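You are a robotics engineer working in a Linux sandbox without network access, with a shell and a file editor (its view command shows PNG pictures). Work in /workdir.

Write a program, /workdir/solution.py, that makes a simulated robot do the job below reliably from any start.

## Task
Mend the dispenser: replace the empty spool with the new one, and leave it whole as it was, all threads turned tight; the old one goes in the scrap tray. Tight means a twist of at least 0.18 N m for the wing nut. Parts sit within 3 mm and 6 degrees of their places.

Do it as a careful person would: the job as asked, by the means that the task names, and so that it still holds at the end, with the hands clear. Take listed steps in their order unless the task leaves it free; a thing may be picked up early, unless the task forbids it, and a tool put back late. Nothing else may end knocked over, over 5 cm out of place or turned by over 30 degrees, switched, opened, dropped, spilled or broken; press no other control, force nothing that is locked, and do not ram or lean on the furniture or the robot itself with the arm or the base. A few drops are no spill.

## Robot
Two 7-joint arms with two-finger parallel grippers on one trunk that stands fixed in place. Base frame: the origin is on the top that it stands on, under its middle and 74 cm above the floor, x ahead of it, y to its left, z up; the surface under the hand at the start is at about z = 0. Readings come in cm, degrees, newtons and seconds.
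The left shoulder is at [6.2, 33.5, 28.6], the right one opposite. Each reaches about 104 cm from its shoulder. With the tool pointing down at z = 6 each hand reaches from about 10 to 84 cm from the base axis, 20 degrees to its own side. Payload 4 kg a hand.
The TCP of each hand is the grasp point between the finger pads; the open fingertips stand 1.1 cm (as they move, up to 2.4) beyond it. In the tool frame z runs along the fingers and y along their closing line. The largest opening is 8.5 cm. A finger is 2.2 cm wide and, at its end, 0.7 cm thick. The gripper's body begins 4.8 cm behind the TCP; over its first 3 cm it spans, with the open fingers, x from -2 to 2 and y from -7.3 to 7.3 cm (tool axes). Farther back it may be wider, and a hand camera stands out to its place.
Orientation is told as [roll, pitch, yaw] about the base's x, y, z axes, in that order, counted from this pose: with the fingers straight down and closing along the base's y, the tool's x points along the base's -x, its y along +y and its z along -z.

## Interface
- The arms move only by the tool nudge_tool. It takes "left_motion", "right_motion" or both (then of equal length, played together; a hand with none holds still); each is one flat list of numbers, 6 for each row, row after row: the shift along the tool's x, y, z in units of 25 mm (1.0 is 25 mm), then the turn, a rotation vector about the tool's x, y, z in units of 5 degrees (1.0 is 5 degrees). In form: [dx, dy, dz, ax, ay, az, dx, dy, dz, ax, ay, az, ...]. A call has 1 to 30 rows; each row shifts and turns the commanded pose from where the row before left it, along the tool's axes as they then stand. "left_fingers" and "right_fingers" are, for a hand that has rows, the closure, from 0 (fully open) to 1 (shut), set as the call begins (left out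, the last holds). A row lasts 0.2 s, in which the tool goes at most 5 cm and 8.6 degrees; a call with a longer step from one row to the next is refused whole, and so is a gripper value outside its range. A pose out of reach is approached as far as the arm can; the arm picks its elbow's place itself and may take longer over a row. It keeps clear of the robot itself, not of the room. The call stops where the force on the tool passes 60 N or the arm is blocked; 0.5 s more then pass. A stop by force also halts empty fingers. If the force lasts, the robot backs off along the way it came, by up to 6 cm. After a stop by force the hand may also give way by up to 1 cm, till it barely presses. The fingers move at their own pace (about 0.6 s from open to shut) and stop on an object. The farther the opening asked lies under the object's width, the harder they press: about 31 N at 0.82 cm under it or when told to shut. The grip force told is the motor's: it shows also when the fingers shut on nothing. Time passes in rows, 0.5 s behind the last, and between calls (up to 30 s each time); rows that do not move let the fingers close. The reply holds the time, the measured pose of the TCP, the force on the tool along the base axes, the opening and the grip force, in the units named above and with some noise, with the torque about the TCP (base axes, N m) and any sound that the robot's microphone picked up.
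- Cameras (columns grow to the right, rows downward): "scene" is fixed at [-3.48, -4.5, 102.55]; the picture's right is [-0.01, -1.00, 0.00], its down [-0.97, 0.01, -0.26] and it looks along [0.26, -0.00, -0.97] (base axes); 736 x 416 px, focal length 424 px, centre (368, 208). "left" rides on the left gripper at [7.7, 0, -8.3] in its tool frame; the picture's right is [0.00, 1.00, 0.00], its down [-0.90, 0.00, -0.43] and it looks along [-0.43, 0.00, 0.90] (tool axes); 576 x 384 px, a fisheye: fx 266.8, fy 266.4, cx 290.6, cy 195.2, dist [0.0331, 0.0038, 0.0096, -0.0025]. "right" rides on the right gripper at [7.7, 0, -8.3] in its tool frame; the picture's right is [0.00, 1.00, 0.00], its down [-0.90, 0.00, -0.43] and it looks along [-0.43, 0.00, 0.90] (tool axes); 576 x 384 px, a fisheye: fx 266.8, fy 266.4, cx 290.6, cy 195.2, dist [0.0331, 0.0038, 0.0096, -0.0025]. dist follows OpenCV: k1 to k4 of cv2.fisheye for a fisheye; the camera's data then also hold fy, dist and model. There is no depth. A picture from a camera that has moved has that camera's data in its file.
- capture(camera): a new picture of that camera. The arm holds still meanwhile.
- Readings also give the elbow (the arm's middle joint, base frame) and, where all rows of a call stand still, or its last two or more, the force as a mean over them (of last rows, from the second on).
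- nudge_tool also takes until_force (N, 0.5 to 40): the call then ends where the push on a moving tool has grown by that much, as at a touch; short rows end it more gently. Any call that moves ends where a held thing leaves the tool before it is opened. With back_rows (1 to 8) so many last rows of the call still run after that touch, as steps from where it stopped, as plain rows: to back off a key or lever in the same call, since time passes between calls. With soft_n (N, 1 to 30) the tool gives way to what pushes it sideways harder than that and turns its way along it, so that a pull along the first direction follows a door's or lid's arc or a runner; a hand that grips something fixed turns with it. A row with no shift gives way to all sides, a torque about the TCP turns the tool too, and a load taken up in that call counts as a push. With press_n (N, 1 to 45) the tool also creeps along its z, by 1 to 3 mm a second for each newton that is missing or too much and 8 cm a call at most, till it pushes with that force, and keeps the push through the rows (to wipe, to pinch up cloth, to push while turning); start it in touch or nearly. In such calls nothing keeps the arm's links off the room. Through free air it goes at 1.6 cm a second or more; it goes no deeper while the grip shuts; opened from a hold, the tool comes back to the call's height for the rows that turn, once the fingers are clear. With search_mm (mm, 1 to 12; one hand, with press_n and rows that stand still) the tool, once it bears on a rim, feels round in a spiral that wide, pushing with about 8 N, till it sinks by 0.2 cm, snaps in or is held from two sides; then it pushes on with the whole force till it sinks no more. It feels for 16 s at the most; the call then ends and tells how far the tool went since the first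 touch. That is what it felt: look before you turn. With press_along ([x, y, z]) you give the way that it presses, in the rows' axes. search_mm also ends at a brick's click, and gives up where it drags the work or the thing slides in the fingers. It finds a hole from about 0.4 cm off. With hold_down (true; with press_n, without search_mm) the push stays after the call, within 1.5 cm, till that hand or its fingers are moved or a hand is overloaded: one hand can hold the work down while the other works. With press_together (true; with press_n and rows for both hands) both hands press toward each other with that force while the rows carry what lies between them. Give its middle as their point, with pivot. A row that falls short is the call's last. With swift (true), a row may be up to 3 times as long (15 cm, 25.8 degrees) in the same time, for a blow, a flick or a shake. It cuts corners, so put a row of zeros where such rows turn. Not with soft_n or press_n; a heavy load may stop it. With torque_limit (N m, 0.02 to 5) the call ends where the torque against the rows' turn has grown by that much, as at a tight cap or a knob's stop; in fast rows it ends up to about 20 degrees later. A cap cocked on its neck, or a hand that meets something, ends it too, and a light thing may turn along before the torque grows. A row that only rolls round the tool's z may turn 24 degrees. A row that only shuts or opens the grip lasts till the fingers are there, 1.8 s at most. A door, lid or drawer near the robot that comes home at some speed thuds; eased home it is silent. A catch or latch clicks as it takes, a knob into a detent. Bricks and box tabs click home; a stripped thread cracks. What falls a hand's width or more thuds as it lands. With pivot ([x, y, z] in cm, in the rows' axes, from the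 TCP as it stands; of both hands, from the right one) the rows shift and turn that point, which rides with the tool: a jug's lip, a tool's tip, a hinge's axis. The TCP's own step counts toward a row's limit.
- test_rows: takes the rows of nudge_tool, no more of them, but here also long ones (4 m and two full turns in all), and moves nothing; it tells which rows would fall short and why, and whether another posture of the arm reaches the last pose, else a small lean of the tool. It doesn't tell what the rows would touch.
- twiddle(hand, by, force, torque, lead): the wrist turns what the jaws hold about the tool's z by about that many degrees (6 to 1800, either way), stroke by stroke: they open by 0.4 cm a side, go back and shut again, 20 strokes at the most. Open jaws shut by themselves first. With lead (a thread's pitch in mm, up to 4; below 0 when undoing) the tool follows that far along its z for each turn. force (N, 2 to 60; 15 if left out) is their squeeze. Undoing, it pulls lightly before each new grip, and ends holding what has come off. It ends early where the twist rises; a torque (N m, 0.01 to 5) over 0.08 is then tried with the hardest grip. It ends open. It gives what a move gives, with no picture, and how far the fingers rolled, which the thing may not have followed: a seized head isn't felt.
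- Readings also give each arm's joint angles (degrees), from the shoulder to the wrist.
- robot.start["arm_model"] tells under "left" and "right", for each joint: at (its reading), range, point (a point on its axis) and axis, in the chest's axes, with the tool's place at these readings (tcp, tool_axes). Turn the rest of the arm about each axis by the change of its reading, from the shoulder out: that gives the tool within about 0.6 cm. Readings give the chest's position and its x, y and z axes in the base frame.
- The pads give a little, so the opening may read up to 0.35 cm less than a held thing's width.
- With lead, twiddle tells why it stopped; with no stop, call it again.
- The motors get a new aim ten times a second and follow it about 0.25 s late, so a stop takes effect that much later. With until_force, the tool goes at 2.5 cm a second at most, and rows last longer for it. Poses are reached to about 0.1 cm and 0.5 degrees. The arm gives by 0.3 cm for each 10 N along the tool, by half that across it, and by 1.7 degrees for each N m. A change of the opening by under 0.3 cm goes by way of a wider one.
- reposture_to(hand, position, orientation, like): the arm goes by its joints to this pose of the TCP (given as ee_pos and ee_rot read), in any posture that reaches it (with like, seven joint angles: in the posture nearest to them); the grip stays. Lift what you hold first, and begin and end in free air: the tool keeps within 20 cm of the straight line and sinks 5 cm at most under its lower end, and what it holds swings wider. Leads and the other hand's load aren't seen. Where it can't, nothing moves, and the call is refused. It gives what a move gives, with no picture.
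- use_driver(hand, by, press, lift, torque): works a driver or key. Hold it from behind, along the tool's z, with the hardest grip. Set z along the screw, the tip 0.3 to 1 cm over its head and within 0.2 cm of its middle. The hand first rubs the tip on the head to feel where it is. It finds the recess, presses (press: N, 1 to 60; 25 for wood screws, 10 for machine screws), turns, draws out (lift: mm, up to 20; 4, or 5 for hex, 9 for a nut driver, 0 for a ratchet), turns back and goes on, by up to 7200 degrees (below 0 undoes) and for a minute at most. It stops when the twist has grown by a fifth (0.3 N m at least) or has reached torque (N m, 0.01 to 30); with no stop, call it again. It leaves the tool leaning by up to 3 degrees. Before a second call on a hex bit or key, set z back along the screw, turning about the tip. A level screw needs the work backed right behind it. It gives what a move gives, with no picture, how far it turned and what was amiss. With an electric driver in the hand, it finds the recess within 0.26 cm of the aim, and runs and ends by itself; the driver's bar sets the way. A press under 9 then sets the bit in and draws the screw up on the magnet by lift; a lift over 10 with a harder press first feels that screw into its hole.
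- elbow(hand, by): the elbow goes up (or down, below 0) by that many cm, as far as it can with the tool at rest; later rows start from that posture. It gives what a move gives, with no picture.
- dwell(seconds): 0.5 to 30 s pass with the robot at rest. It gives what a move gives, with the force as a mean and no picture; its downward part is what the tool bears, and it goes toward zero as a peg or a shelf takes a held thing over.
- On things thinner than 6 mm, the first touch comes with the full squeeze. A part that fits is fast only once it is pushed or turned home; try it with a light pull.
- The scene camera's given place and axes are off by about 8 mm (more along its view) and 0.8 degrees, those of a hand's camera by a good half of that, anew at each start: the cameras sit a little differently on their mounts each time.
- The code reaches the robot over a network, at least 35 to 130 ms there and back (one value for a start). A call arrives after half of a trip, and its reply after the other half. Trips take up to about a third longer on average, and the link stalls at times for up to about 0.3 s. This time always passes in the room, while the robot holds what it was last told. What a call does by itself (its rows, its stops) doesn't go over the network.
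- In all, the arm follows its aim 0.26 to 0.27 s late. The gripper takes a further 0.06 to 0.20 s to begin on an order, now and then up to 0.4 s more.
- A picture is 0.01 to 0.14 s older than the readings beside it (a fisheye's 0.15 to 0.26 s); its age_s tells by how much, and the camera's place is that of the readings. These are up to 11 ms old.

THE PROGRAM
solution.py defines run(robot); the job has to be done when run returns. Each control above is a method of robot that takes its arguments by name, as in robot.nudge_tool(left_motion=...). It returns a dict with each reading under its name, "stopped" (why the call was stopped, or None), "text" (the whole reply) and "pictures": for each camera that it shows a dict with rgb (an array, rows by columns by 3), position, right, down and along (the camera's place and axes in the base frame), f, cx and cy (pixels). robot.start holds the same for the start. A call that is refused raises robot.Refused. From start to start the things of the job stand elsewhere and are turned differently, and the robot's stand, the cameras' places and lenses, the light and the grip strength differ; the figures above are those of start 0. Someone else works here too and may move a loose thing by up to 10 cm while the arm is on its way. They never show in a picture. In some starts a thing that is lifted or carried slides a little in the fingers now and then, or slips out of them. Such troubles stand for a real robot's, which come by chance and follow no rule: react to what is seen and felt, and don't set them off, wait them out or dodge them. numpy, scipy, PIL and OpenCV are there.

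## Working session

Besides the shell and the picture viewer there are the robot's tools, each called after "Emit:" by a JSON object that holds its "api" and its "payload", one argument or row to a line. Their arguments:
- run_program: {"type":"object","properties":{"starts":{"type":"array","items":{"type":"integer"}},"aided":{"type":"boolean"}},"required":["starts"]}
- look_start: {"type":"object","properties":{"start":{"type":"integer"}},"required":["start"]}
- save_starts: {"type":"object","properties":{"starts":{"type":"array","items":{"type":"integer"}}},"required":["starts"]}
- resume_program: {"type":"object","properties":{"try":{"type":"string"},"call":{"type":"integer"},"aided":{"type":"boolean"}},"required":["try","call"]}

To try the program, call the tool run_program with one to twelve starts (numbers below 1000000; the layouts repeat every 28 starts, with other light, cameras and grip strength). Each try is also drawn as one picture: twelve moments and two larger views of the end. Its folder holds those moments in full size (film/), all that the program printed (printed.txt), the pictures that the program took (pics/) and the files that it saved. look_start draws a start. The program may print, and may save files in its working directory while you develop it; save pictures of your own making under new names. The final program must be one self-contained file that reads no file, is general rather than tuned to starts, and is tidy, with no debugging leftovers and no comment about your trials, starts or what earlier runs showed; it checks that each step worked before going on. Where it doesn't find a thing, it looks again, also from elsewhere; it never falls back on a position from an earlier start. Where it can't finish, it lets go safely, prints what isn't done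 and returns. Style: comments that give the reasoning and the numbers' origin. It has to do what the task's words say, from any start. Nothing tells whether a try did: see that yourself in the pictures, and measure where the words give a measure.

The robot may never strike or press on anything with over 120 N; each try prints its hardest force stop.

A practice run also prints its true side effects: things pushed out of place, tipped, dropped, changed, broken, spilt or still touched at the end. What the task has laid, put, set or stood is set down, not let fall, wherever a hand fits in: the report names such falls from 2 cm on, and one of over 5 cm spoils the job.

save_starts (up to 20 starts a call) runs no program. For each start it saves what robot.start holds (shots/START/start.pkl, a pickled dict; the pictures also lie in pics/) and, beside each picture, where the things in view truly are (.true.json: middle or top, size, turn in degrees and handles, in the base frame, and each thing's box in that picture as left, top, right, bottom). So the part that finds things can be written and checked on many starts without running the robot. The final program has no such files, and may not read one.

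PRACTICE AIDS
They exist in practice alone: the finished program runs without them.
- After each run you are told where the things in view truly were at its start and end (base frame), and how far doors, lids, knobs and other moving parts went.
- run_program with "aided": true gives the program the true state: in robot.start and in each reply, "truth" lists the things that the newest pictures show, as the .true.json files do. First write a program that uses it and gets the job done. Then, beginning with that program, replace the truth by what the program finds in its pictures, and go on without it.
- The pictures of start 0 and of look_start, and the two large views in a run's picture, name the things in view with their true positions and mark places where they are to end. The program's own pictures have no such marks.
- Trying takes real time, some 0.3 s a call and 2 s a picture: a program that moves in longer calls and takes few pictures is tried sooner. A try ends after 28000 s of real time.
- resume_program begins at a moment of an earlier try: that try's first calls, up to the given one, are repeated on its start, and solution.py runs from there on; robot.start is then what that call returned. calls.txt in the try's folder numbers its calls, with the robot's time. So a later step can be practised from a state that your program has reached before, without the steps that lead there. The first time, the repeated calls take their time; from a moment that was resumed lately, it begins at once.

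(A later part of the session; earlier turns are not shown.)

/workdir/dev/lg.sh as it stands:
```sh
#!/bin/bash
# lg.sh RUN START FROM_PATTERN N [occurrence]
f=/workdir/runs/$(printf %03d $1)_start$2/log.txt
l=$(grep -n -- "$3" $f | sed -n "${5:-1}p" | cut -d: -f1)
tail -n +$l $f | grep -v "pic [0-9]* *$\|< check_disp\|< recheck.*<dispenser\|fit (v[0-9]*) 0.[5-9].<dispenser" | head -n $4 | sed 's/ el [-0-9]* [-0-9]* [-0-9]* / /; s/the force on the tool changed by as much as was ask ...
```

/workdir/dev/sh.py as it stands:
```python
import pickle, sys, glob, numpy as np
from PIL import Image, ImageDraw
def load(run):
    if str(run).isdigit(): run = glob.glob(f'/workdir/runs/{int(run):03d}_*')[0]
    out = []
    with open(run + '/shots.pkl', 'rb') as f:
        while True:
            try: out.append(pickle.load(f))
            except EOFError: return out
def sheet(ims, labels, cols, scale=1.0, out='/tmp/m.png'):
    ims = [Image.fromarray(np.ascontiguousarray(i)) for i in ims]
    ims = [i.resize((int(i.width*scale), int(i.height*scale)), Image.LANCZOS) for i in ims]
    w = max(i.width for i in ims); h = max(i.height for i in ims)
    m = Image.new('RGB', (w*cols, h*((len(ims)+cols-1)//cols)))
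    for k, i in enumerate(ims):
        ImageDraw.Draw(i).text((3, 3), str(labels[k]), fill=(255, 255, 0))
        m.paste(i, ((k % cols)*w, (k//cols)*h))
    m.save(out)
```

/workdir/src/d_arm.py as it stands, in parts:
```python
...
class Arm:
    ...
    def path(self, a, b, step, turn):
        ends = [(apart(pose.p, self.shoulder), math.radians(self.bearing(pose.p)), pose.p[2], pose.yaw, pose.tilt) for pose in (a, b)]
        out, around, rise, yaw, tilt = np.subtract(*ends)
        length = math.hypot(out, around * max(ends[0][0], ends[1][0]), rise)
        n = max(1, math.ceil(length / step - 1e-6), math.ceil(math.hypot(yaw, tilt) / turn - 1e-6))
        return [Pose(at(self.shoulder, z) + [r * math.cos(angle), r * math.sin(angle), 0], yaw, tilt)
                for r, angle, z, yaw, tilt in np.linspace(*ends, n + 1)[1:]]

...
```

```bash
cd /workdir; dev/lg.sh 23 9 "> screw_on" 75 | grep -v "'right': 0.0}\|^fit" | cut -c1-170
```

```text
> screw_on
> over_spindle -28.89
383 r n15  p 20.82 -6.06 13.56 r 0.0 0.2 -29.0 F 0.4 0.6 0.0 Tz 0.03 gap 1.7 q7 31 N(20.9 -6.1 12.0 y151 t1) dH[-0.06 0.00 -0.05]
< in_hand v29 <nut -0.60 -0.00 2.66 h176 l180 err -21.50 6.10 tz 12.0 ty 151.0 tt 1> = <nut -0.97 -0.00 3.05 h179 l180 err -21.87 6.10 tz 12.0 ty 151.0 tt 1> [0.1s]
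384 r n1  p 20.61 -5.85 13.54 r 0.0 0.2 -29.1 F -0.1 0.3 0.2 Tz 0.0 gap 1.7 q7 31 N(20.6 -5.9 12.0 y151 t1) dH[0.38 -0.05 -0.46]
385 r n2  p 20.51 -5.81 13.53 r 0.0 0.2 -29.1 F 0.0 0.1 -0.1 Tz -0.01 gap 1.7 q7 30 N(20.6 -5.8 11.9 y151 t1) dH[0.33 0.05 -0.37]
387 r n9 {'until': 4} p 20.44 -5.86 12.56 r 0.0 0.2 -29.1 F -0.7 -0.9 -0.2 Tz 0.01 gap 1.7 q7 29 N(20.5 -5.9 10.9 y151 t1) dH[0.33 -0.01 -0.34] stop 7 : FORCE
392 r n22 {'press': 5, 'torqu': 0.25} p 20.46 -5.70 12.51 r -0.1 0.0 151.0 F -1.8 2.2 5.5 Tz -0.02 gap 1.7 q7 -108 N(20.4 -5.7 10.9 y-29 t0) dH[0.35 0.03 -0.39]
393 r n4  p 20.46 -5.85 12.61 r 0.4 -0.1 151.3 F -0.7 -0.7 0.7 Tz -0.01 gap 1.7 q7 -107 N(20.4 -5.8 11.0 y-29 t1) dH[0.33 -0.03 -0.39]
< engaged = False [0.0s]
395 r n3 {'right': 0.34} p 20.45 -5.84 12.61 r 0.5 0.4 151.3 F -0.1 0.1 0.4 Tz 0.01 gap 5.62 q7 -108 N(15.1 -6.5 2.5 y-104 t93) dH[-4.04 3.06 8.11]
398 r n15  p 20.85 -6.11 12.31 r -0.3 -0.2 -28.4 F 0.0 0.7 -0.5 Tz 0.01 gap 5.62 q7 34  dH[5.31 -3.03 7.81]
399 r n2  p 20.85 -6.10 12.51 r -0.3 -0.2 -28.9 F 0.5 0.3 1.1 Tz 0.02 gap 5.62 q7 34  dH[5.28 -3.08 8.01]
401 r n3 {'right': 1.0} p 20.85 -6.10 12.50 r -0.3 -0.2 -28.9 F -0.3 0.2 -0.3 Tz -0.02 gap 0.02 q7 34  dH[5.28 -3.08 8.00]
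! screw_on Trouble('the fingers missed the hub of the nut')
> recover nut
402 r n3 {'right': 0.34} p 20.75 -6.09 12.48 r -0.1 -0.3 -29.0 F 0.3 0.2 0.5 Tz -0.01 gap 5.61 q7 33 
403 r n2  p 20.80 -5.70 17.59 r 0.1 -0.2 -28.9 F -0.7 0.0 0.0 Tz 0.01 gap 5.61 q7 39 
> pick nut
> find nut [20.9 -6.1 0.0]
< candidates v30 nut [20.9 -6.1 18.0] 24.00 = (<nut 39.81 12.54 1.31 h-150 l90 err 24.71 19.04 tz 2.5 ty -104.0 tt 93>, <nut 35.07 8.95 1.31 h180 l90 err 19.97 15.45 tz 2
> inspect <nut 39.81 12.54 1.31 h-150 l90 err 24.71 19.04 tz 2.5 ty -104.0 tt 93>
> inspect <nut 35.07 8.95 1.31 h180 l90 err 19.97 15.45 tz 2.5 ty -104.0 tt 93>
> inspect <nut 35.78 18.17 1.31 h45 l90 err 20.68 24.67 tz 2.5 ty -104.0 tt 93>
461 l n3  p 32.06 56.33 38.01 r 0.2 0.0 80.2 F 0.2 0.2 -0.2 Tz 0.0 gap 8.51 q7 144 
< candidates v40 nut [20.9 -6.1 18.0] 24.00 = (<nut 18.08 -2.23 2.03 h60 l122 err 2.98 4.27 tz 2.5 ty -104.0 tt 93>, <nut -3.68 -11.30 0.91 h180 l90 err -18.78 -4.80 tz 2
> inspect <nut 18.08 -2.23 2.03 h60 l122 err 2.98 4.27 tz 2.5 ty -104.0 tt 93>
> inspect <nut -3.68 -11.30 0.91 h180 l90 err -18.78 -4.80 tz 2.5 ty -104.0 tt 93>
```

```bash
cd /workdir; W=230 dev/lg.sh 23 9 "> screw_on" 400 | grep -v "'right': 0.0}" | tail -n +22 | grep -v "^fit (.*) 0.[01]" | head -70 | sed 's/ tz 2.5 ty -104.0 tt 93//g' | cut -c1-200; python - <<'E'
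import sys; sys.path.insert(0,'dev')
from sh import *
S=load('/workdir/runs/023_start9')
print(len(S))
idx=[30,40,41,42,43,47,48,49,50,51,52,53]
sheet([S[i]['pic']['rgb'] for i in idx],idx,4,0.7)
E
```

```text
< candidates v30 nut [20.9 -6.1 18.0] 24.00 = (<nut 39.81 12.54 1.31 h-150 l90 err 24.71 19.04>, <nut 35.07 8.95 1.31 h180 l90 err 19.97 15.45>, <nut 35.78 18.17 1.31 h45 l90 err 20.68
> inspect <nut 39.81 12.54 1.31 h-150 l90 err 24.71 19.04>
fit (v31, v32, v33) -0.01<nut 36.61 11.49 1.23 h-167 l82 err 21.51 17.99> share 0.00 
fit (v31, v32, v33) -0.01<nut 36.95 12.77 1.85 h-26 l83 err 21.85 19.27> share 0.00 
> inspect <nut 35.07 8.95 1.31 h180 l90 err 19.97 15.45>
fit (v34, v35, v36) 0.33<nut 36.15 12.35 0.78 h-85 l81 err 21.05 18.85> share 0.00 
fit (v34, v35, v36) 0.24<nut 35.76 11.39 1.10 h-165 l94 err 20.66 17.89> share 0.00 
fit (v34, v35, v36) 0.25<nut 36.20 12.19 0.92 h-93 l85 err 21.10 18.69> share 0.00 
fit (v34, v35, v36) 0.26<nut 35.87 12.60 0.39 h-28 l82 err 20.77 19.10> share 0.00 
fit (v34, v35, v36) 0.25<nut 35.53 11.47 0.81 h-154 l114 err 20.43 17.97> share 0.00 
> inspect <nut 35.78 18.17 1.31 h45 l90 err 20.68 24.67>
461 l n3  p 32.06 56.33 38.01 r 0.2 0.0 80.2 F 0.2 0.2 -0.2 Tz 0.0 gap 8.51 q7 144 
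fit (v37, v38, v39) 0.23<nut 39.33 18.14 1.44 h-33 l92 err 24.23 24.64> share 0.00 
fit (v37, v38, v39) 0.22<nut 35.61 14.69 1.03 h-51 l75 err 20.51 21.19> share 0.00 
fit (v37, v38, v39) 0.32<nut 35.41 14.99 1.24 h-13 l83 err 20.31 21.49> share 0.00 
fit (v37, v38, v39) 0.29<nut 35.41 15.10 1.18 h-15 l91 err 20.31 21.60> share 0.00 
< candidates v40 nut [20.9 -6.1 18.0] 24.00 = (<nut 18.08 -2.23 2.03 h60 l122 err 2.98 4.27>, <nut -3.68 -11.30 0.91 h180 l90 err -18.78 -4.80>, <nut 14.64 -6.53 2.21 h-105 l90 err -0.
> inspect <nut 18.08 -2.23 2.03 h60 l122 err 2.98 4.27>
fit (v41, v42, v43) 0.26<nut 19.11 -6.08 1.93 h89 l85 err 4.01 0.42> share 0.00 
fit (v41, v42, v43) 0.21<nut 19.32 -5.28 1.87 h75 l85 err 4.22 1.22> share 0.00 
fit (v41, v42, v43) 0.33<nut 19.37 -5.05 2.04 h54 l86 err 4.27 1.45> share 0.00 
> inspect <nut -3.68 -11.30 0.91 h180 l90 err -18.78 -4.80>
fit (v44, v45, v46) 0.22<nut -6.63 -12.92 -0.51 h90 l4 err -21.73 -6.42> share 0.00 
fit (v44, v45, v46) 0.22<nut -6.60 -8.48 -0.39 h90 l2 err -21.70 -1.98> share 0.00 
fit (v44, v45, v46) 0.20<nut -6.54 -13.38 -0.44 h90 l1 err -21.64 -6.88> share 0.00 
> inspect <nut 14.64 -6.53 2.21 h-105 l90 err -0.46 -0.03>
fit (v47, v48, v49) 0.39<nut 14.96 -6.47 2.60 h-106 l88 err -0.14 0.03> share 0.00 
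fit (v47, v48, v49) 0.38<nut 14.99 -6.42 2.54 h-105 l91 err -0.11 0.08> share 0.00 
fit (v47, v48, v49) 0.31<nut 15.03 -6.50 2.45 h-110 l97 err -0.07 -0.00> share 0.00 
fit (v47, v48, v49) -0.04<nut 15.29 -4.66 1.15 h161 l6 err 0.19 1.84> share 0.00 
< inspect = <nut 14.96 -6.47 2.60 h-106 l88 err -0.14 0.03> [10.3s]
< find = <nut 14.96 -6.47 2.60 h-106 l88 err -0.14 0.03> [83.9s]
< choose generator = (P[14.5 -6.4 3.7 y-195 t0], (5.60, True, False)) [0.5s]
561 r n30 {'right': 0.34} p 14.57 -6.56 7.31 r 0.2 0.0 165.0 F -0.1 0.3 0.7 Tz -0.02 gap 5.63 q7 -36 
562 r n2 {'right': 0.34} p 14.53 -6.53 7.28 r 0.1 0.0 165.1 F 0.4 0.1 0.2 Tz 0.0 gap 5.63 q7 -36 
fit (v50) 0.35<nut 14.95 -6.55 2.60 h-108 l88 err -0.15 -0.05> share 0.00 
< recheck v50 <nut 14.96 -6.47 2.60 h-106 l88 err -0.14 0.03> = <nut 14.95 -6.55 2.60 h-108 l88 err -0.15 -0.05> [0.3s]
563 r n1  p 14.53 -6.53 7.28 r 0.1 0.0 165.1 F 0.3 0.5 -0.3 Tz 0.0 gap 5.63 q7 -36 
564 r n2  p 14.51 -6.52 7.38 r 0.1 0.0 165.1 F -0.1 -1.2 0.1 Tz -0.01 gap 5.63 q7 -36 
565 r n2  p 14.52 -6.40 7.38 r 0.1 0.0 165.1 F 0.8 0.3 -0.7 Tz -0.01 gap 5.63 q7 -36 
568 r n13 {'until': 6} p 14.60 -6.21 3.77 r 0.1 0.0 165.1 F -0.5 -0.2 -0.3 Tz 0.01 gap 5.63 q7 -27 
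570 r n3 {'right': 1.0} p 14.58 -6.20 4.04 r -0.2 0.0 165.2 F -0.4 -0.8 6.1 Tz 0.02 gap 1.79 q7 -27 N(14.6 -6.2 3.1 y-134 t80)
< in_hand v51 <nut 0.45 0.00 1.44 h93 l92 err -14.15 6.20 tz 3.1 ty -134.0 tt 80> = None [0.1s]
571 r n2  p 14.58 -6.27 6.00 r 0.0 -0.1 165.2 F -0.3 0.5 -0.1 Tz -0.02 gap 1.79 q7 -32 N(14.6 -6.3 5.0 y-133 t80) dH[-0.42 0.02 -0.44]
< pick = False [88.1s]
> park
> set_down [36.9 -6.0 0.0]
< choose generator = (P[36.5 -6.3 2.7 y-139 t0], None) [0.2s]
577 r n21  p 36.43 -6.24 5.73 r -0.1 0.1 -138.7 F 1.1 -0.4 -0.9 Tz 0.0 gap 1.79 q7 33 N(36.4 -6.2 4.8 y-77 t80) dH[-0.44 -0.05 -0.51]
579 r n14 {'until': 4} p 36.59 -6.13 3.00 r -0.1 0.1 -138.7 F -0.3 -0.5 0.7 Tz 0.0 gap 1.79 q7 36 N(36.6 -6.1 2.0 y-77 t80) dH[-0.42 -0.01 -0.44] stop 8 : FORCE
580 r n3 {'right': 0.6} p 36.59 -6.13 2.99 r -0.1 0.1 -138.7 F 0.0 -0.1 -0.2 Tz 0.0 gap 3.45 q7 36 N(40.9 -3.6 0.7 y-57 t123) dH[4.46 0.95 0.85]
581 r n3  p 36.50 -6.23 6.65 r -0.1 0.1 -138.7 F -0.4 -0.3 0.2 Tz 0.01 gap 3.45 q7 33 
> inspect <nut 36.93 -5.83 1.56 h-52 l88 err -3.97 -2.23 tz 0.7 ty -57.0 tt 123>
fit (v52, v53, v54) 0.50<nut 41.05 -3.49 0.66 h123 l121 err 0.15 0.11 tz 0.7 ty -57.0 tt 123> share 0.00 
fit (v52, v53, v54) 0.20<nut 40.62 -3.64 1.11 h101 l127 err -0.28 -0.04 tz 0.7 ty -57.0 tt 123> share 0.00 
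fit (v52, v53, v54) 0.21<nut 40.81 -4.04 1.08 h118 l86 err -0.09 -0.44 tz 0.7 ty -57.0 tt 123> share 0.00 
< inspect = <nut 41.05 -3.49 0.66 h123 l121 err 0.15 0.11 tz 0.7 ty -57.0 tt 123> [9.2s]
> pick nut
< choose generator = (P[41.4 -3.3 2.2 y-145 t0], (6.01, True, False)) [0.5s]
603 r n13 {'right': 0.29} p 41.35 -3.26 5.41 r 0.3 -0.1 -144.8 F 0.1 -0.4 -0.2 Tz 0.02 gap 6.03 q7 34 
fit (v55) 0.55<nut 41.20 -3.57 0.66 h124 l121 err 0.30 0.03 tz 0.7 ty -57.0 tt 123> share 0.00 
< recheck v55 <nut 41.05 -3.49 0.66 h123 l121 err 0.15 0.11 tz 0.7 ty -57.0 tt 123> = <nut 41.20 -3.57 0.66 h124 l121 err 0.30 0.03 tz 0.7 ty -57.0 tt 123> [0.2s]
604 r n1  p 41.47 -3.38 5.42 r 0.3 -0.1 -144.8 F 0.0 0.4 0.9 Tz -0.02 gap 6.03 q7 35 
608 r n13 {'until': 6} p 41.51 -3.54 2.17 r 0.4 -0.1 -144.9 F 0.2 0.8 0.3 Tz -0.01 gap 6.03 q7 38 
609 r n3 {'right': 1.0} p 41.49 -3.50 2.25 r 0.2 -0.1 -144.8 F 0.3 0.0 2.9 Tz -0.03 gap 4.34 q7 38 N(41.0 -3.8 0.8 y-58 t121)
fit (v56) 0.34<nut 41.12 -3.77 0.45 h116 l121 err 0.12 0.03 tz 0.8 ty -58.0 tt 121> share 0.00 
< in_hand v56 <nut -0.27 0.00 1.59 h-88 l59 err -41.27 3.80 tz 0.8 ty -58.0 tt 121> = <nut -0.45 -0.00 1.80 h-81 l59 err -41.45 3.80 tz 0.8 ty -58.0 tt 121> [0.1s]
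610 r n2  p 41.39 -3.48 4.11 r 0.3 -0.1 -144.7 F -0.4 -0.4 -0.1 Tz -0.01 gap 4.34 q7 36 N(40.9 -3.8 2.6 y-58 t121) dH[-0.31 -0.03 -0.08]
< pick = False [1.0s]
> park
71
```

View /tmp/m.png

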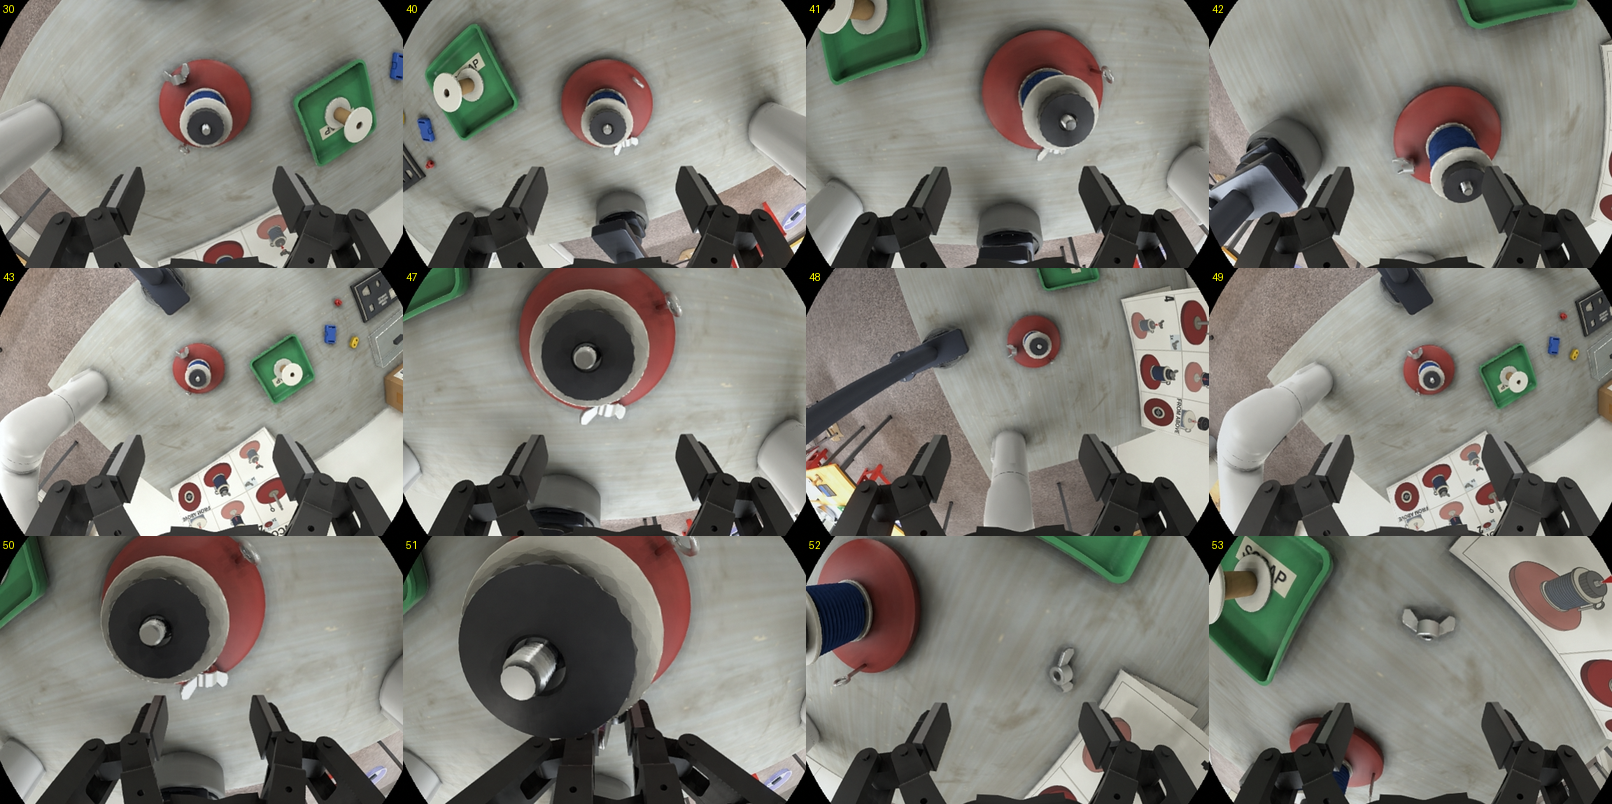

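```bash
cd /workdir; W=230 dev/lg.sh 23 9 "^ *610 r" 400 | grep -v "'right': 0.0}\|n2  p\|n1  p" | grep -v "^fit (.*) 0.[01]" | head -60 | cut -c1-200
```

```text
< pick = False [1.0s]
> park
> set_down [36.9 -6.0 0.0]
< choose generator = (P[37.1 -5.9 2.4 y-139 t0], None) [0.2s]
613 r n7  p 36.93 -6.00 5.33 r 0.2 0.0 -139.0 F -0.2 0.2 0.1 Tz 0.0 gap 4.34 q7 44 N(36.5 -6.3 3.8 y-52 t121) dH[-0.25 -0.06 -0.06]
615 r n14 {'until': 4} p 37.14 -5.90 2.24 r 0.2 0.0 -139.0 F 0.5 0.9 0.0 Tz 0.01 gap 4.34 q7 46 N(36.7 -6.3 0.8 y-52 t121) dH[-0.32 0.01 -0.15] stop 10 : FORCE
616 r n3 {'right': 0.3} p 37.09 -5.84 2.24 r 0.2 0.0 -139.0 F 0.3 0.0 -0.4 Tz 0.01 gap 5.92 q7 46 N(36.8 -6.3 0.7 y-52 t123) dH[-0.25 0.15 -0.05]
618 r n3  p 37.02 -6.01 5.40 r 0.2 0.0 -139.0 F 0.6 0.3 -0.5 Tz -0.02 gap 5.92 q7 44 
> inspect <nut 36.93 -6.08 0.65 h129 l121 err 0.13 0.22 tz 0.7 ty -52.0 tt 123>
fit (v57, v58, v59) 0.49<nut 36.91 -6.19 0.59 h127 l121 err 0.11 0.11 tz 0.7 ty -52.0 tt 123> share 0.00 
fit (v57, v58, v59) 0.50<nut 36.92 -6.14 0.58 h126 l118 err 0.12 0.16 tz 0.7 ty -52.0 tt 123> share 0.00 
fit (v57, v58, v59) 0.49<nut 36.97 -6.19 0.56 h129 l117 err 0.17 0.11 tz 0.7 ty -52.0 tt 123> share 0.00 
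fit (v57, v58, v59) 0.29<nut 36.96 -6.02 0.63 h121 l90 err 0.16 0.28 tz 0.7 ty -52.0 tt 123> share 0.00 
fit (v57, v58, v59) 0.31<nut 37.15 -5.95 0.88 h137 l99 err 0.35 0.35 tz 0.7 ty -52.0 tt 123> share 0.00 
fit (v57, v58, v59) 0.42<nut 36.93 -6.18 0.64 h133 l111 err 0.13 0.12 tz 0.7 ty -52.0 tt 123> share 0.00 
< inspect = <nut 36.92 -6.14 0.58 h126 l118 err 0.12 0.16 tz 0.7 ty -52.0 tt 123> [10.1s]
> pick nut
< choose generator = (P[37.2 -5.9 2.2 y-144 t0], (6.00, True, False)) [0.4s]
641 r n14 {'right': 0.29} p 37.02 -6.00 5.39 r -0.3 0.1 -143.6 F 0.5 -0.4 0.1 Tz 0.0 gap 5.99 q7 41 
fit (v60) 0.54<nut 36.87 -6.19 0.58 h126 l118 err 0.07 0.11 tz 0.7 ty -52.0 tt 123> share 0.00 
< recheck v60 <nut 36.92 -6.14 0.58 h126 l118 err 0.12 0.16 tz 0.7 ty -52.0 tt 123> = <nut 36.87 -6.19 0.58 h126 l118 err 0.07 0.11 tz 0.7 ty -52.0 tt 123> [0.2s]
648 r n12 {'until': 6} p 37.19 -6.09 2.19 r -0.3 0.1 -143.6 F 0.3 -0.1 -0.6 Tz -0.01 gap 5.99 q7 44 
650 r n3 {'right': 1.0} p 37.19 -6.02 2.24 r 0.0 -0.2 -143.6 F -0.3 0.5 0.3 Tz -0.04 gap 4.41 q7 44 N(36.7 -6.3 0.8 y-52 t122)
fit (v61) 0.38<nut 36.38 -6.62 -0.09 h124 l118 err -0.32 -0.32 tz 0.8 ty -52.0 tt 122> share 0.00 
< in_hand v61 <nut -0.35 0.00 1.66 h-90 l62 err -37.05 6.30 tz 0.8 ty -52.0 tt 122> = <nut -1.00 -0.00 2.34 h-87 l62 err -37.70 6.30 tz 0.8 ty -52.0 tt 122> [0.1s]
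< pick = False [0.9s]
> park
> set_down [36.9 -6.0 0.0]
< choose generator = (P[37.1 -5.8 2.4 y-139 t0], None) [0.1s]
653 r n5  p 37.14 -5.83 5.59 r 0.0 -0.1 -139.0 F 0.0 0.1 -0.6 Tz 0.01 gap 4.41 q7 43 N(36.7 -6.2 4.1 y-48 t122) dH[-0.22 -0.01 -0.17]
656 r n14 {'until': 4} p 37.21 -5.77 2.24 r 0.0 -0.1 -139.0 F 0.0 0.0 -0.2 Tz -0.01 gap 4.41 q7 47 N(36.8 -6.1 0.8 y-48 t122) dH[-0.17 -0.02 -0.22] stop 12 : FORCE
658 r n3 {'right': 0.29} p 37.13 -5.69 2.22 r 0.0 -0.1 -139.0 F 0.2 -0.5 -0.2 Tz 0.0 gap 6.02 q7 47 N(36.8 -6.0 0.7 y-48 t123) dH[-0.10 0.02 -0.14]
659 r n3  p 37.19 -5.81 5.22 r 0.0 0.0 -139.0 F -0.6 -0.1 0.2 Tz 0.0 gap 6.02 q7 44 
> inspect <nut 36.94 -6.00 0.58 h131 l118 err 0.14 -0.00 tz 0.7 ty -48.0 tt 123>
fit (v62, v63, v64) 0.50<nut 37.01 -5.97 0.64 h134 l118 err 0.21 0.03 tz 0.7 ty -48.0 tt 123> share 0.00 
fit (v62, v63, v64) 0.48<nut 36.94 -5.95 0.62 h133 l119 err 0.14 0.05 tz 0.7 ty -48.0 tt 123> share 0.00 
fit (v62, v63, v64) 0.48<nut 36.96 -5.95 0.62 h133 l118 err 0.16 0.05 tz 0.7 ty -48.0 tt 123> share 0.00 
fit (v62, v63, v64) 0.26<nut 37.01 -5.67 0.73 h121 l94 err 0.21 0.33 tz 0.7 ty -48.0 tt 123> share 0.00 
fit (v62, v63, v64) 0.24<nut 37.27 -5.83 0.80 h147 l98 err 0.47 0.17 tz 0.7 ty -48.0 tt 123> share 0.00 
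< inspect = <nut 37.01 -5.97 0.64 h134 l118 err 0.21 0.03 tz 0.7 ty -48.0 tt 123> [8.9s]
> pick nut
< choose generator = (P[37.7 -5.0 2.4 y-121 t45], (5.95, True, False)) [0.5s]
680 r n13 {'right': 0.3} p 37.73 -5.20 5.48 r 0.0 -45.0 -121.1 F -0.6 0.0 -0.6 Tz -0.02 gap 5.92 q7 36 
fit (v65) 0.34<nut 36.90 -6.02 0.64 h131 l118 err 0.10 -0.02 tz 0.7 ty -48.0 tt 123> share 0.00 
< recheck v65 <nut 37.01 -5.97 0.64 h134 l118 err 0.21 0.03 tz 0.7 ty -48.0 tt 123> = <nut 36.90 -6.02 0.64 h131 l118 err 0.10 -0.02 tz 0.7 ty -48.0 tt 123> [0.2s]
686 r n13 {'until': 6} p 37.67 -5.02 2.44 r 0.0 -45.0 -121.1 F -0.1 -0.8 0.2 Tz 0.0 gap 5.92 q7 36 
687 r n3 {'right': 1.0} p 37.68 -5.02 2.49 r 0.0 -45.0 -121.1 F 0.5 -0.3 2.2 Tz -0.02 gap 1.76 q7 36 N(37.1 -6.8 0.8 y-110 t116)
< in_hand v66 <nut 0.48 0.00 2.13 h-79 l106 err -36.62 6.80 tz 0.8 ty -110.0 tt 116> = None [0.1s]
< pick = False [1.0s]
> park
> set_down [36.9 -6.0 0.0]
! choose Trouble('no pose of the hand reaches the place')
! set_down Trouble('no pose of the hand reaches the place')
! park Trouble('no pose of the hand reaches the place')
> recover nut
691 r n2 {'until': 8} p 37.72 -4.96 7.38 r 0.0 -45.0 -121.1 F 0.0 0.6 -0.3 Tz 0.01 gap 1.76 q7 37 N(37.1 -6.7 5.7 y-110 t116) dH[-0.58 0.37 0.34]
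> screw_on
> over_spindle -28.89
695 r n17  p 21.27 -6.44 13.86 r 0.0 0.0 -29.1 F 0.1 -0.4 -0.8 Tz 0.0 gap 1.76 q7 112 N(21.5 -6.1 11.4 y-14 t101) dH[-0.52 0.41 0.33]
701 r n9 {'until': 4} p 21.45 -6.19 12.89 r 0.1 0.0 -29.1 F 1.2 1.1 0.4 Tz 0.01 gap 1.76 q7 112 N(21.7 -5.9 10.4 y-14 t100) dH[-0.56 0.37 0.36] stop 7 : FORCE
```

```bash
cd /workdir; grep -n " F(" runs/023_start8/log.txt | cut -c1-250 | sed 's/ el [-0-9]* [-0-9]* [-0-9]* / /' | tail -n 12; echo; dev/lg.sh 23 8 "> tighten" 16;  for s in 1 4 5 6 10 12 15 21 26; do echo -n "$s: "; grep -B1 -A22 "> tighten" runs/023_start$s/log.txt | grep " n1  p\|torque grew" | sed 's/.*Tz \([-0-9.]*\) gap.*el [-0-9]* [-0-9]* [-0-9]* *\(.*\)/\1 \2/; s/\([NF]\)([^y]*y\([-0-9]*\) t[0-9]*)/\1\2/g; s/[SD]([^)]*)//g; s/stopped.*//' | tr '\n' '|'; echo; done
```

```text
348:  478 r n22 {'torqu': 0.14} p 29.32 -52.00 12.34 r 0.1 0.1 51.2 F 0.7 -0.1 -2.4 Tz -0.01 gap 1.73 q7 -87 F(29.3 -52.0 4.9 y-76 t0) S(29.3 -51.9 5.0 y-66 t0) D(29.3 -52.0 8.5 y-75 t0) N(29.3 -52.0 10.5 y-128 t0)
425:   641 r n22 {'torqu': 0.25} p 29.32 -51.98 12.43 r 0.1 0.1 -118.8 F 2.7 1.5 0.9 Tz -0.01 gap 1.7 q7 83 F(29.3 -52.0 4.9 y-75 t0) N(29.3 -52.0 10.5 y-119 t0)
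443:  681 r n2  p 29.39 -51.92 14.54 r -0.1 -0.1 -119.1 F -0.7 -0.7 -16.1 Tz 0.01 gap 1.7 q7 86 F(29.4 -51.9 6.9 y-75 t0) S(29.4 -51.8 7.0 y-66 t0) D(29.4 -51.8 10.5 y-75 t0) N(29.4 -51.9 12.7 y61 t0) dH[0.00 0.00 0.29]
447:   683 r n6  p 29.38 -52.08 13.20 r -0.1 -0.1 -128.9 F -1.1 0.5 -16.1 Tz 0.0 gap 1.7 q7 76 F(29.4 -52.1 5.6 y-85 t0) S(29.4 -52.0 5.6 y-76 t0) D(29.5 -52.0 9.1 y-85 t0) N(29.4 -52.0 11.3 y51 t0) dH[0.05 -0.03 0.35]
454:   684 r n1  p 29.34 -52.06 13.17 r -0.1 -0.1 -128.9 F 0.2 0.3 -17.0 Tz -0.04 gap 1.7 q7 76 F(29.4 -52.0 5.5 y-85 t0) D(29.4 -52.0 9.1 y-85 t0) dH[0.02 0.01 0.00]
455:   685 r n2  p 29.28 -52.13 13.27 r -0.1 -0.1 -128.9 F 0.5 -0.2 -16.9 Tz -0.03 gap 1.7 q7 76 F(29.3 -52.1 5.6 y-85 t0) S(29.3 -52.0 5.7 y-76 t0) D(29.3 -52.1 9.2 y-85 t0) N(29.3 -52.1 11.4 y51 t0) dH[-0.03 0.00 0.00]
456:  687 r n9 {'until': 4} p 29.13 -52.10 12.58 r -0.1 -0.1 -128.9 F 0.2 0.8 -16.1 Tz 0.03 gap 1.7 q7 75 F(29.2 -52.1 4.9 y-85 t0) S(29.2 -52.0 5.0 y-75 t0) D(29.2 -52.0 8.5 y-85 t0) N(29.2 -52.1 10.7 y51 t0) dH[-0.02 0.06 0.01] stopped
457:  692 r n22 {'press': 5, 'torqu': 0.25} p 29.30 -52.12 12.52 r 0.0 -0.2 50.8 F 0.6 0.1 -10.8 Tz -0.03 gap 1.7 q7 -80 F(29.3 -52.2 4.9 y-99 t0) S(29.3 -52.1 5.0 y-89 t0) D(29.3 -52.1 8.5 y-98 t0) N(29.3 -52.2 10.6 y-129 t0) dH[-0.00 -
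458:   694 r n4  p 29.30 -52.15 12.72 r 0.1 -0.2 50.9 F 0.4 -0.2 -17.7 Tz -0.03 gap 1.7 q7 -80 F(29.3 -52.2 5.1 y-98 t0) S(29.3 -52.1 5.2 y-89 t0) D(29.3 -52.2 8.7 y-98 t0) N(29.3 -52.2 10.8 y-129 t0) dH[-0.02 -0.03 0.05]
459:   694 r n1  p 29.30 -52.12 12.55 r 0.0 -0.2 50.9 F -0.5 0.2 -12.5 Tz 0.02 gap 1.7 q7 -80 F(29.3 -52.2 4.9 y-98 t0) S(29.3 -52.1 5.0 y-89 t0) D(29.3 -52.1 8.5 y-98 t0) N(29.3 -52.2 10.6 y-129 t0) dH[-0.00 -0.05 0.08]
464:  707 r n22 {'torqu': 0.14} p 29.16 -52.26 12.34 r -0.4 0.4 51.0 F 0.3 -6.0 -0.3 Tz 0.0 gap 1.71 q7 -80 F(29.3 -52.1 4.9 y-98 t0) N(29.3 -52.1 10.6 y51 t0)
492:  785 r n22 {'torqu': 0.14} p 29.19 -52.20 12.15 r -0.1 0.4 51.0 F -2.9 -4.0 0.1 Tz 0.11 gap 1.72 q7 -83 F(29.3 -52.1 4.9 y-99 t0) N(29.3 -52.1 10.2 y51 t0)

> tighten
796 r n1  p 29.38 -52.04 12.08 r -0.2 -0.2 -139.9 F -2.1 0.2 6.7 Tz 0.2 gap 1.72 q7 60 N(29.3 -52.1 10.2 y41 t0)
797 r n1  p 29.40 -52.04 12.07 r -0.1 -0.3 -145.0 F -0.8 -1.1 6.1 Tz 0.2 gap 1.72 q7 56 N(29.3 -52.1 10.2 y38 t0)
797 r n1  p 29.41 -52.04 12.06 r 0.0 -0.1 -149.8 F 1.5 -2.0 1.7 Tz 0.3 gap 1.76 q7 52 N(29.3 -52.1 10.2 y34 t0)
798 r n1  p 29.43 -52.04 12.06 r 0.1 -0.1 -154.9 F 0.2 -0.4 2.5 Tz 0.26 gap 1.76 q7 48 N(29.3 -52.1 10.2 y33 t0)
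799 r n1  p 29.45 -52.03 12.03 r 0.3 -0.1 -160.1 F 0.9 -2.5 2.6 Tz 0.19 gap 1.8 q7 43 N(29.3 -52.1 10.2 y32 t0)
800 r n1  p 29.41 -52.06 12.02 r 0.2 0.0 -165.2 F 2.7 -1.4 2.0 Tz 0.17 gap 1.8 q7 40 
801 r n1  p 29.41 -52.09 12.02 r 0.2 0.0 -170.5 F 2.1 -2.7 3.1 Tz 0.14 gap 1.8 q7 35 
801 r n1  p 29.38 -52.11 12.01 r 0.0 -0.1 -175.3 F 0.8 -3.0 2.2 Tz 0.14 gap 1.75 q7 31 
802 r n1  p 29.34 -52.09 12.02 r 0.3 0.0 -179.8 F -0.7 -3.7 6.1 Tz 0.35 gap 1.75 q7 27 N(29.3 -52.1 10.2 y31 t0)
803 r n1  p 29.34 -52.09 12.02 r 0.4 0.0 175.2 F -0.9 -3.7 5.2 Tz 0.47 gap 1.75 q7 23 N(29.3 -52.1 10.2 y26 t0)
805 r n3 {'right': 0.61} p 29.34 -52.09 12.02 r 0.4 0.0 175.3 F 0.4 0.9 0.3 Tz -0.01 gap 3.36 q7 23 
806 r n3  p 29.23 -51.99 15.25 r -0.2 0.0 174.5 F -0.3 -0.6 -0.3 Tz 0.0 gap 3.36 q7 27 
808 r n6  p 29.33 -52.04 30.17 r -0.3 0.0 174.5 F 0.2 0.0 0.3 Tz -0.04 gap 3.36 q7 34 
1: -0.08 N-91 |0.14 N-95|0.17 N-99|0.25 N-102|0.2 N-103|0.2 N-104|0.1 |0.15 |0.07 |0.24 N-105|0.46 N-109|0.31 N-114|
4: -0.09 N13 |0.14 N10|0.2 N6|0.21 N3|0.21 N2|0.17 |0.1 |0.03 |0.05 |0.14 N-1|0.24 N-5|0.46   N-9|0.36 F-126   N-15|
5: -0.1 N133 |0.16 N131|0.2 N129|0.13 |0.12 N128|0.06 |0.03 |0.19 |0.26 N124|0.35 N120|0.44 N116|
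6: -0.13 N-131 |0.18 N-134|0.2 N-137|0.15 N-139|0.11 |0.06 |0.07 |-0.02 |0.28 N-140|0.36 N-145|0.28 N-149|0.55 N-154|
10: -0.11 N-71 |0.19 N-75|0.26 N-79|0.23 N-83|0.34 N-86|0.31 N-88|
12: -0.09 N-16 |0.18 N-20|0.19 N-23|0.23 N-27|0.32 N-29|0.29 N-30|0.23 |0.11 |0.06 |0.15 |0.35 N-34|
15: -0.09  N-89 |0.13 N-94|0.15 N-97|0.24 N-101|0.35 N-104|0.25 N-105|0.25 |0.18 |0.08 |0.11 |0.31 N-108|
21: -0.11 N-54 |0.16 N-59|0.14 N-63|0.28 N-67|0.33 N-72|0.36  N-76|
26: -0.07 N84 |0.16 N82|0.15 N79|0.13 |0.11 |0.05 |0.06 |0.16 |0.23 N75|0.37 N71|0.39 N66|
```

```bash
cd /workdir; grep -n "pic \|left the tool\|> pick\|> park\|> thread" runs/023_start21/log.txt | sed -n '18,75p' | cut -c1-60 | tr -s ' ' | tr '\n' ';'; python - <<'E'
import sys; sys.path.insert(0,'dev')
from sh import *
S=load('/workdir/runs/023_start21')
idx=[i for i in range(19,len(S)-7)][:20]
sheet([S[i]['pic']['rgb'][40:330,120:460] for i in idx],[f"{i} t{[t['tilt'] for t in S[i]['truth'] if t['name']=='spool' and 'tilt' in t]}" for i in idx],5,0.9)
E
```

```text
137: > pick brake disc;140: pic 14 ;150: pic 15 ;155: > park;163: > pick empty spool;166: pic 16 ;180: pic 17 ;190: pic 18 ;194: > pick new spool;197: pic 19 ;204: pic 20 ;209: > thread;212: 297 r n18 p 27.31 -53.23 13.04 r 0.0 -7.4 136.4 F -0;213: ! over_spindle Trouble('stopped in row 9 (right hand):;214: ! thread Trouble('stopped in row 9 (right hand): the he;218: > pick new spool;221: pic 21 ;225: pic 22 ;227: pic 23 ;229: pic 24 ;240: pic 25 ;248: pic 26 ;253: > park;262: pic 27 ;264: pic 28 ;266: pic 29 ;274: > pick new spool;277: pic 30 ;283: pic 31 ;288: > thread;291: 370 r n16 p 26.24 -50.65 13.44 r 0.2 -7.8 138.7 F -0;292: ! over_spindle Trouble('stopped in row 9 (right hand):;293: ! thread Trouble('stopped in row 9 (right hand): the he;297: >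 pick new spool;300: pic 32 ;304: pic 33 ;306: pic 34 ;308: pic 35 ;319: pic 36 ;325: pic 37 ;330: > park;339: pic 38 ;341: pic 39 ;343: pic 40 ;351: > pick new spool;354: pic 41 ;360: pic 42 ;365: > thread;369: pic 43 ;382: pic 44 ;386: > pick brake disc;389: pic 45 ;396: pic 46 ;401: > thread;405: pic 47 ;417: pic 48 ;421: > pick wing nut;424: pic 49 ;
```

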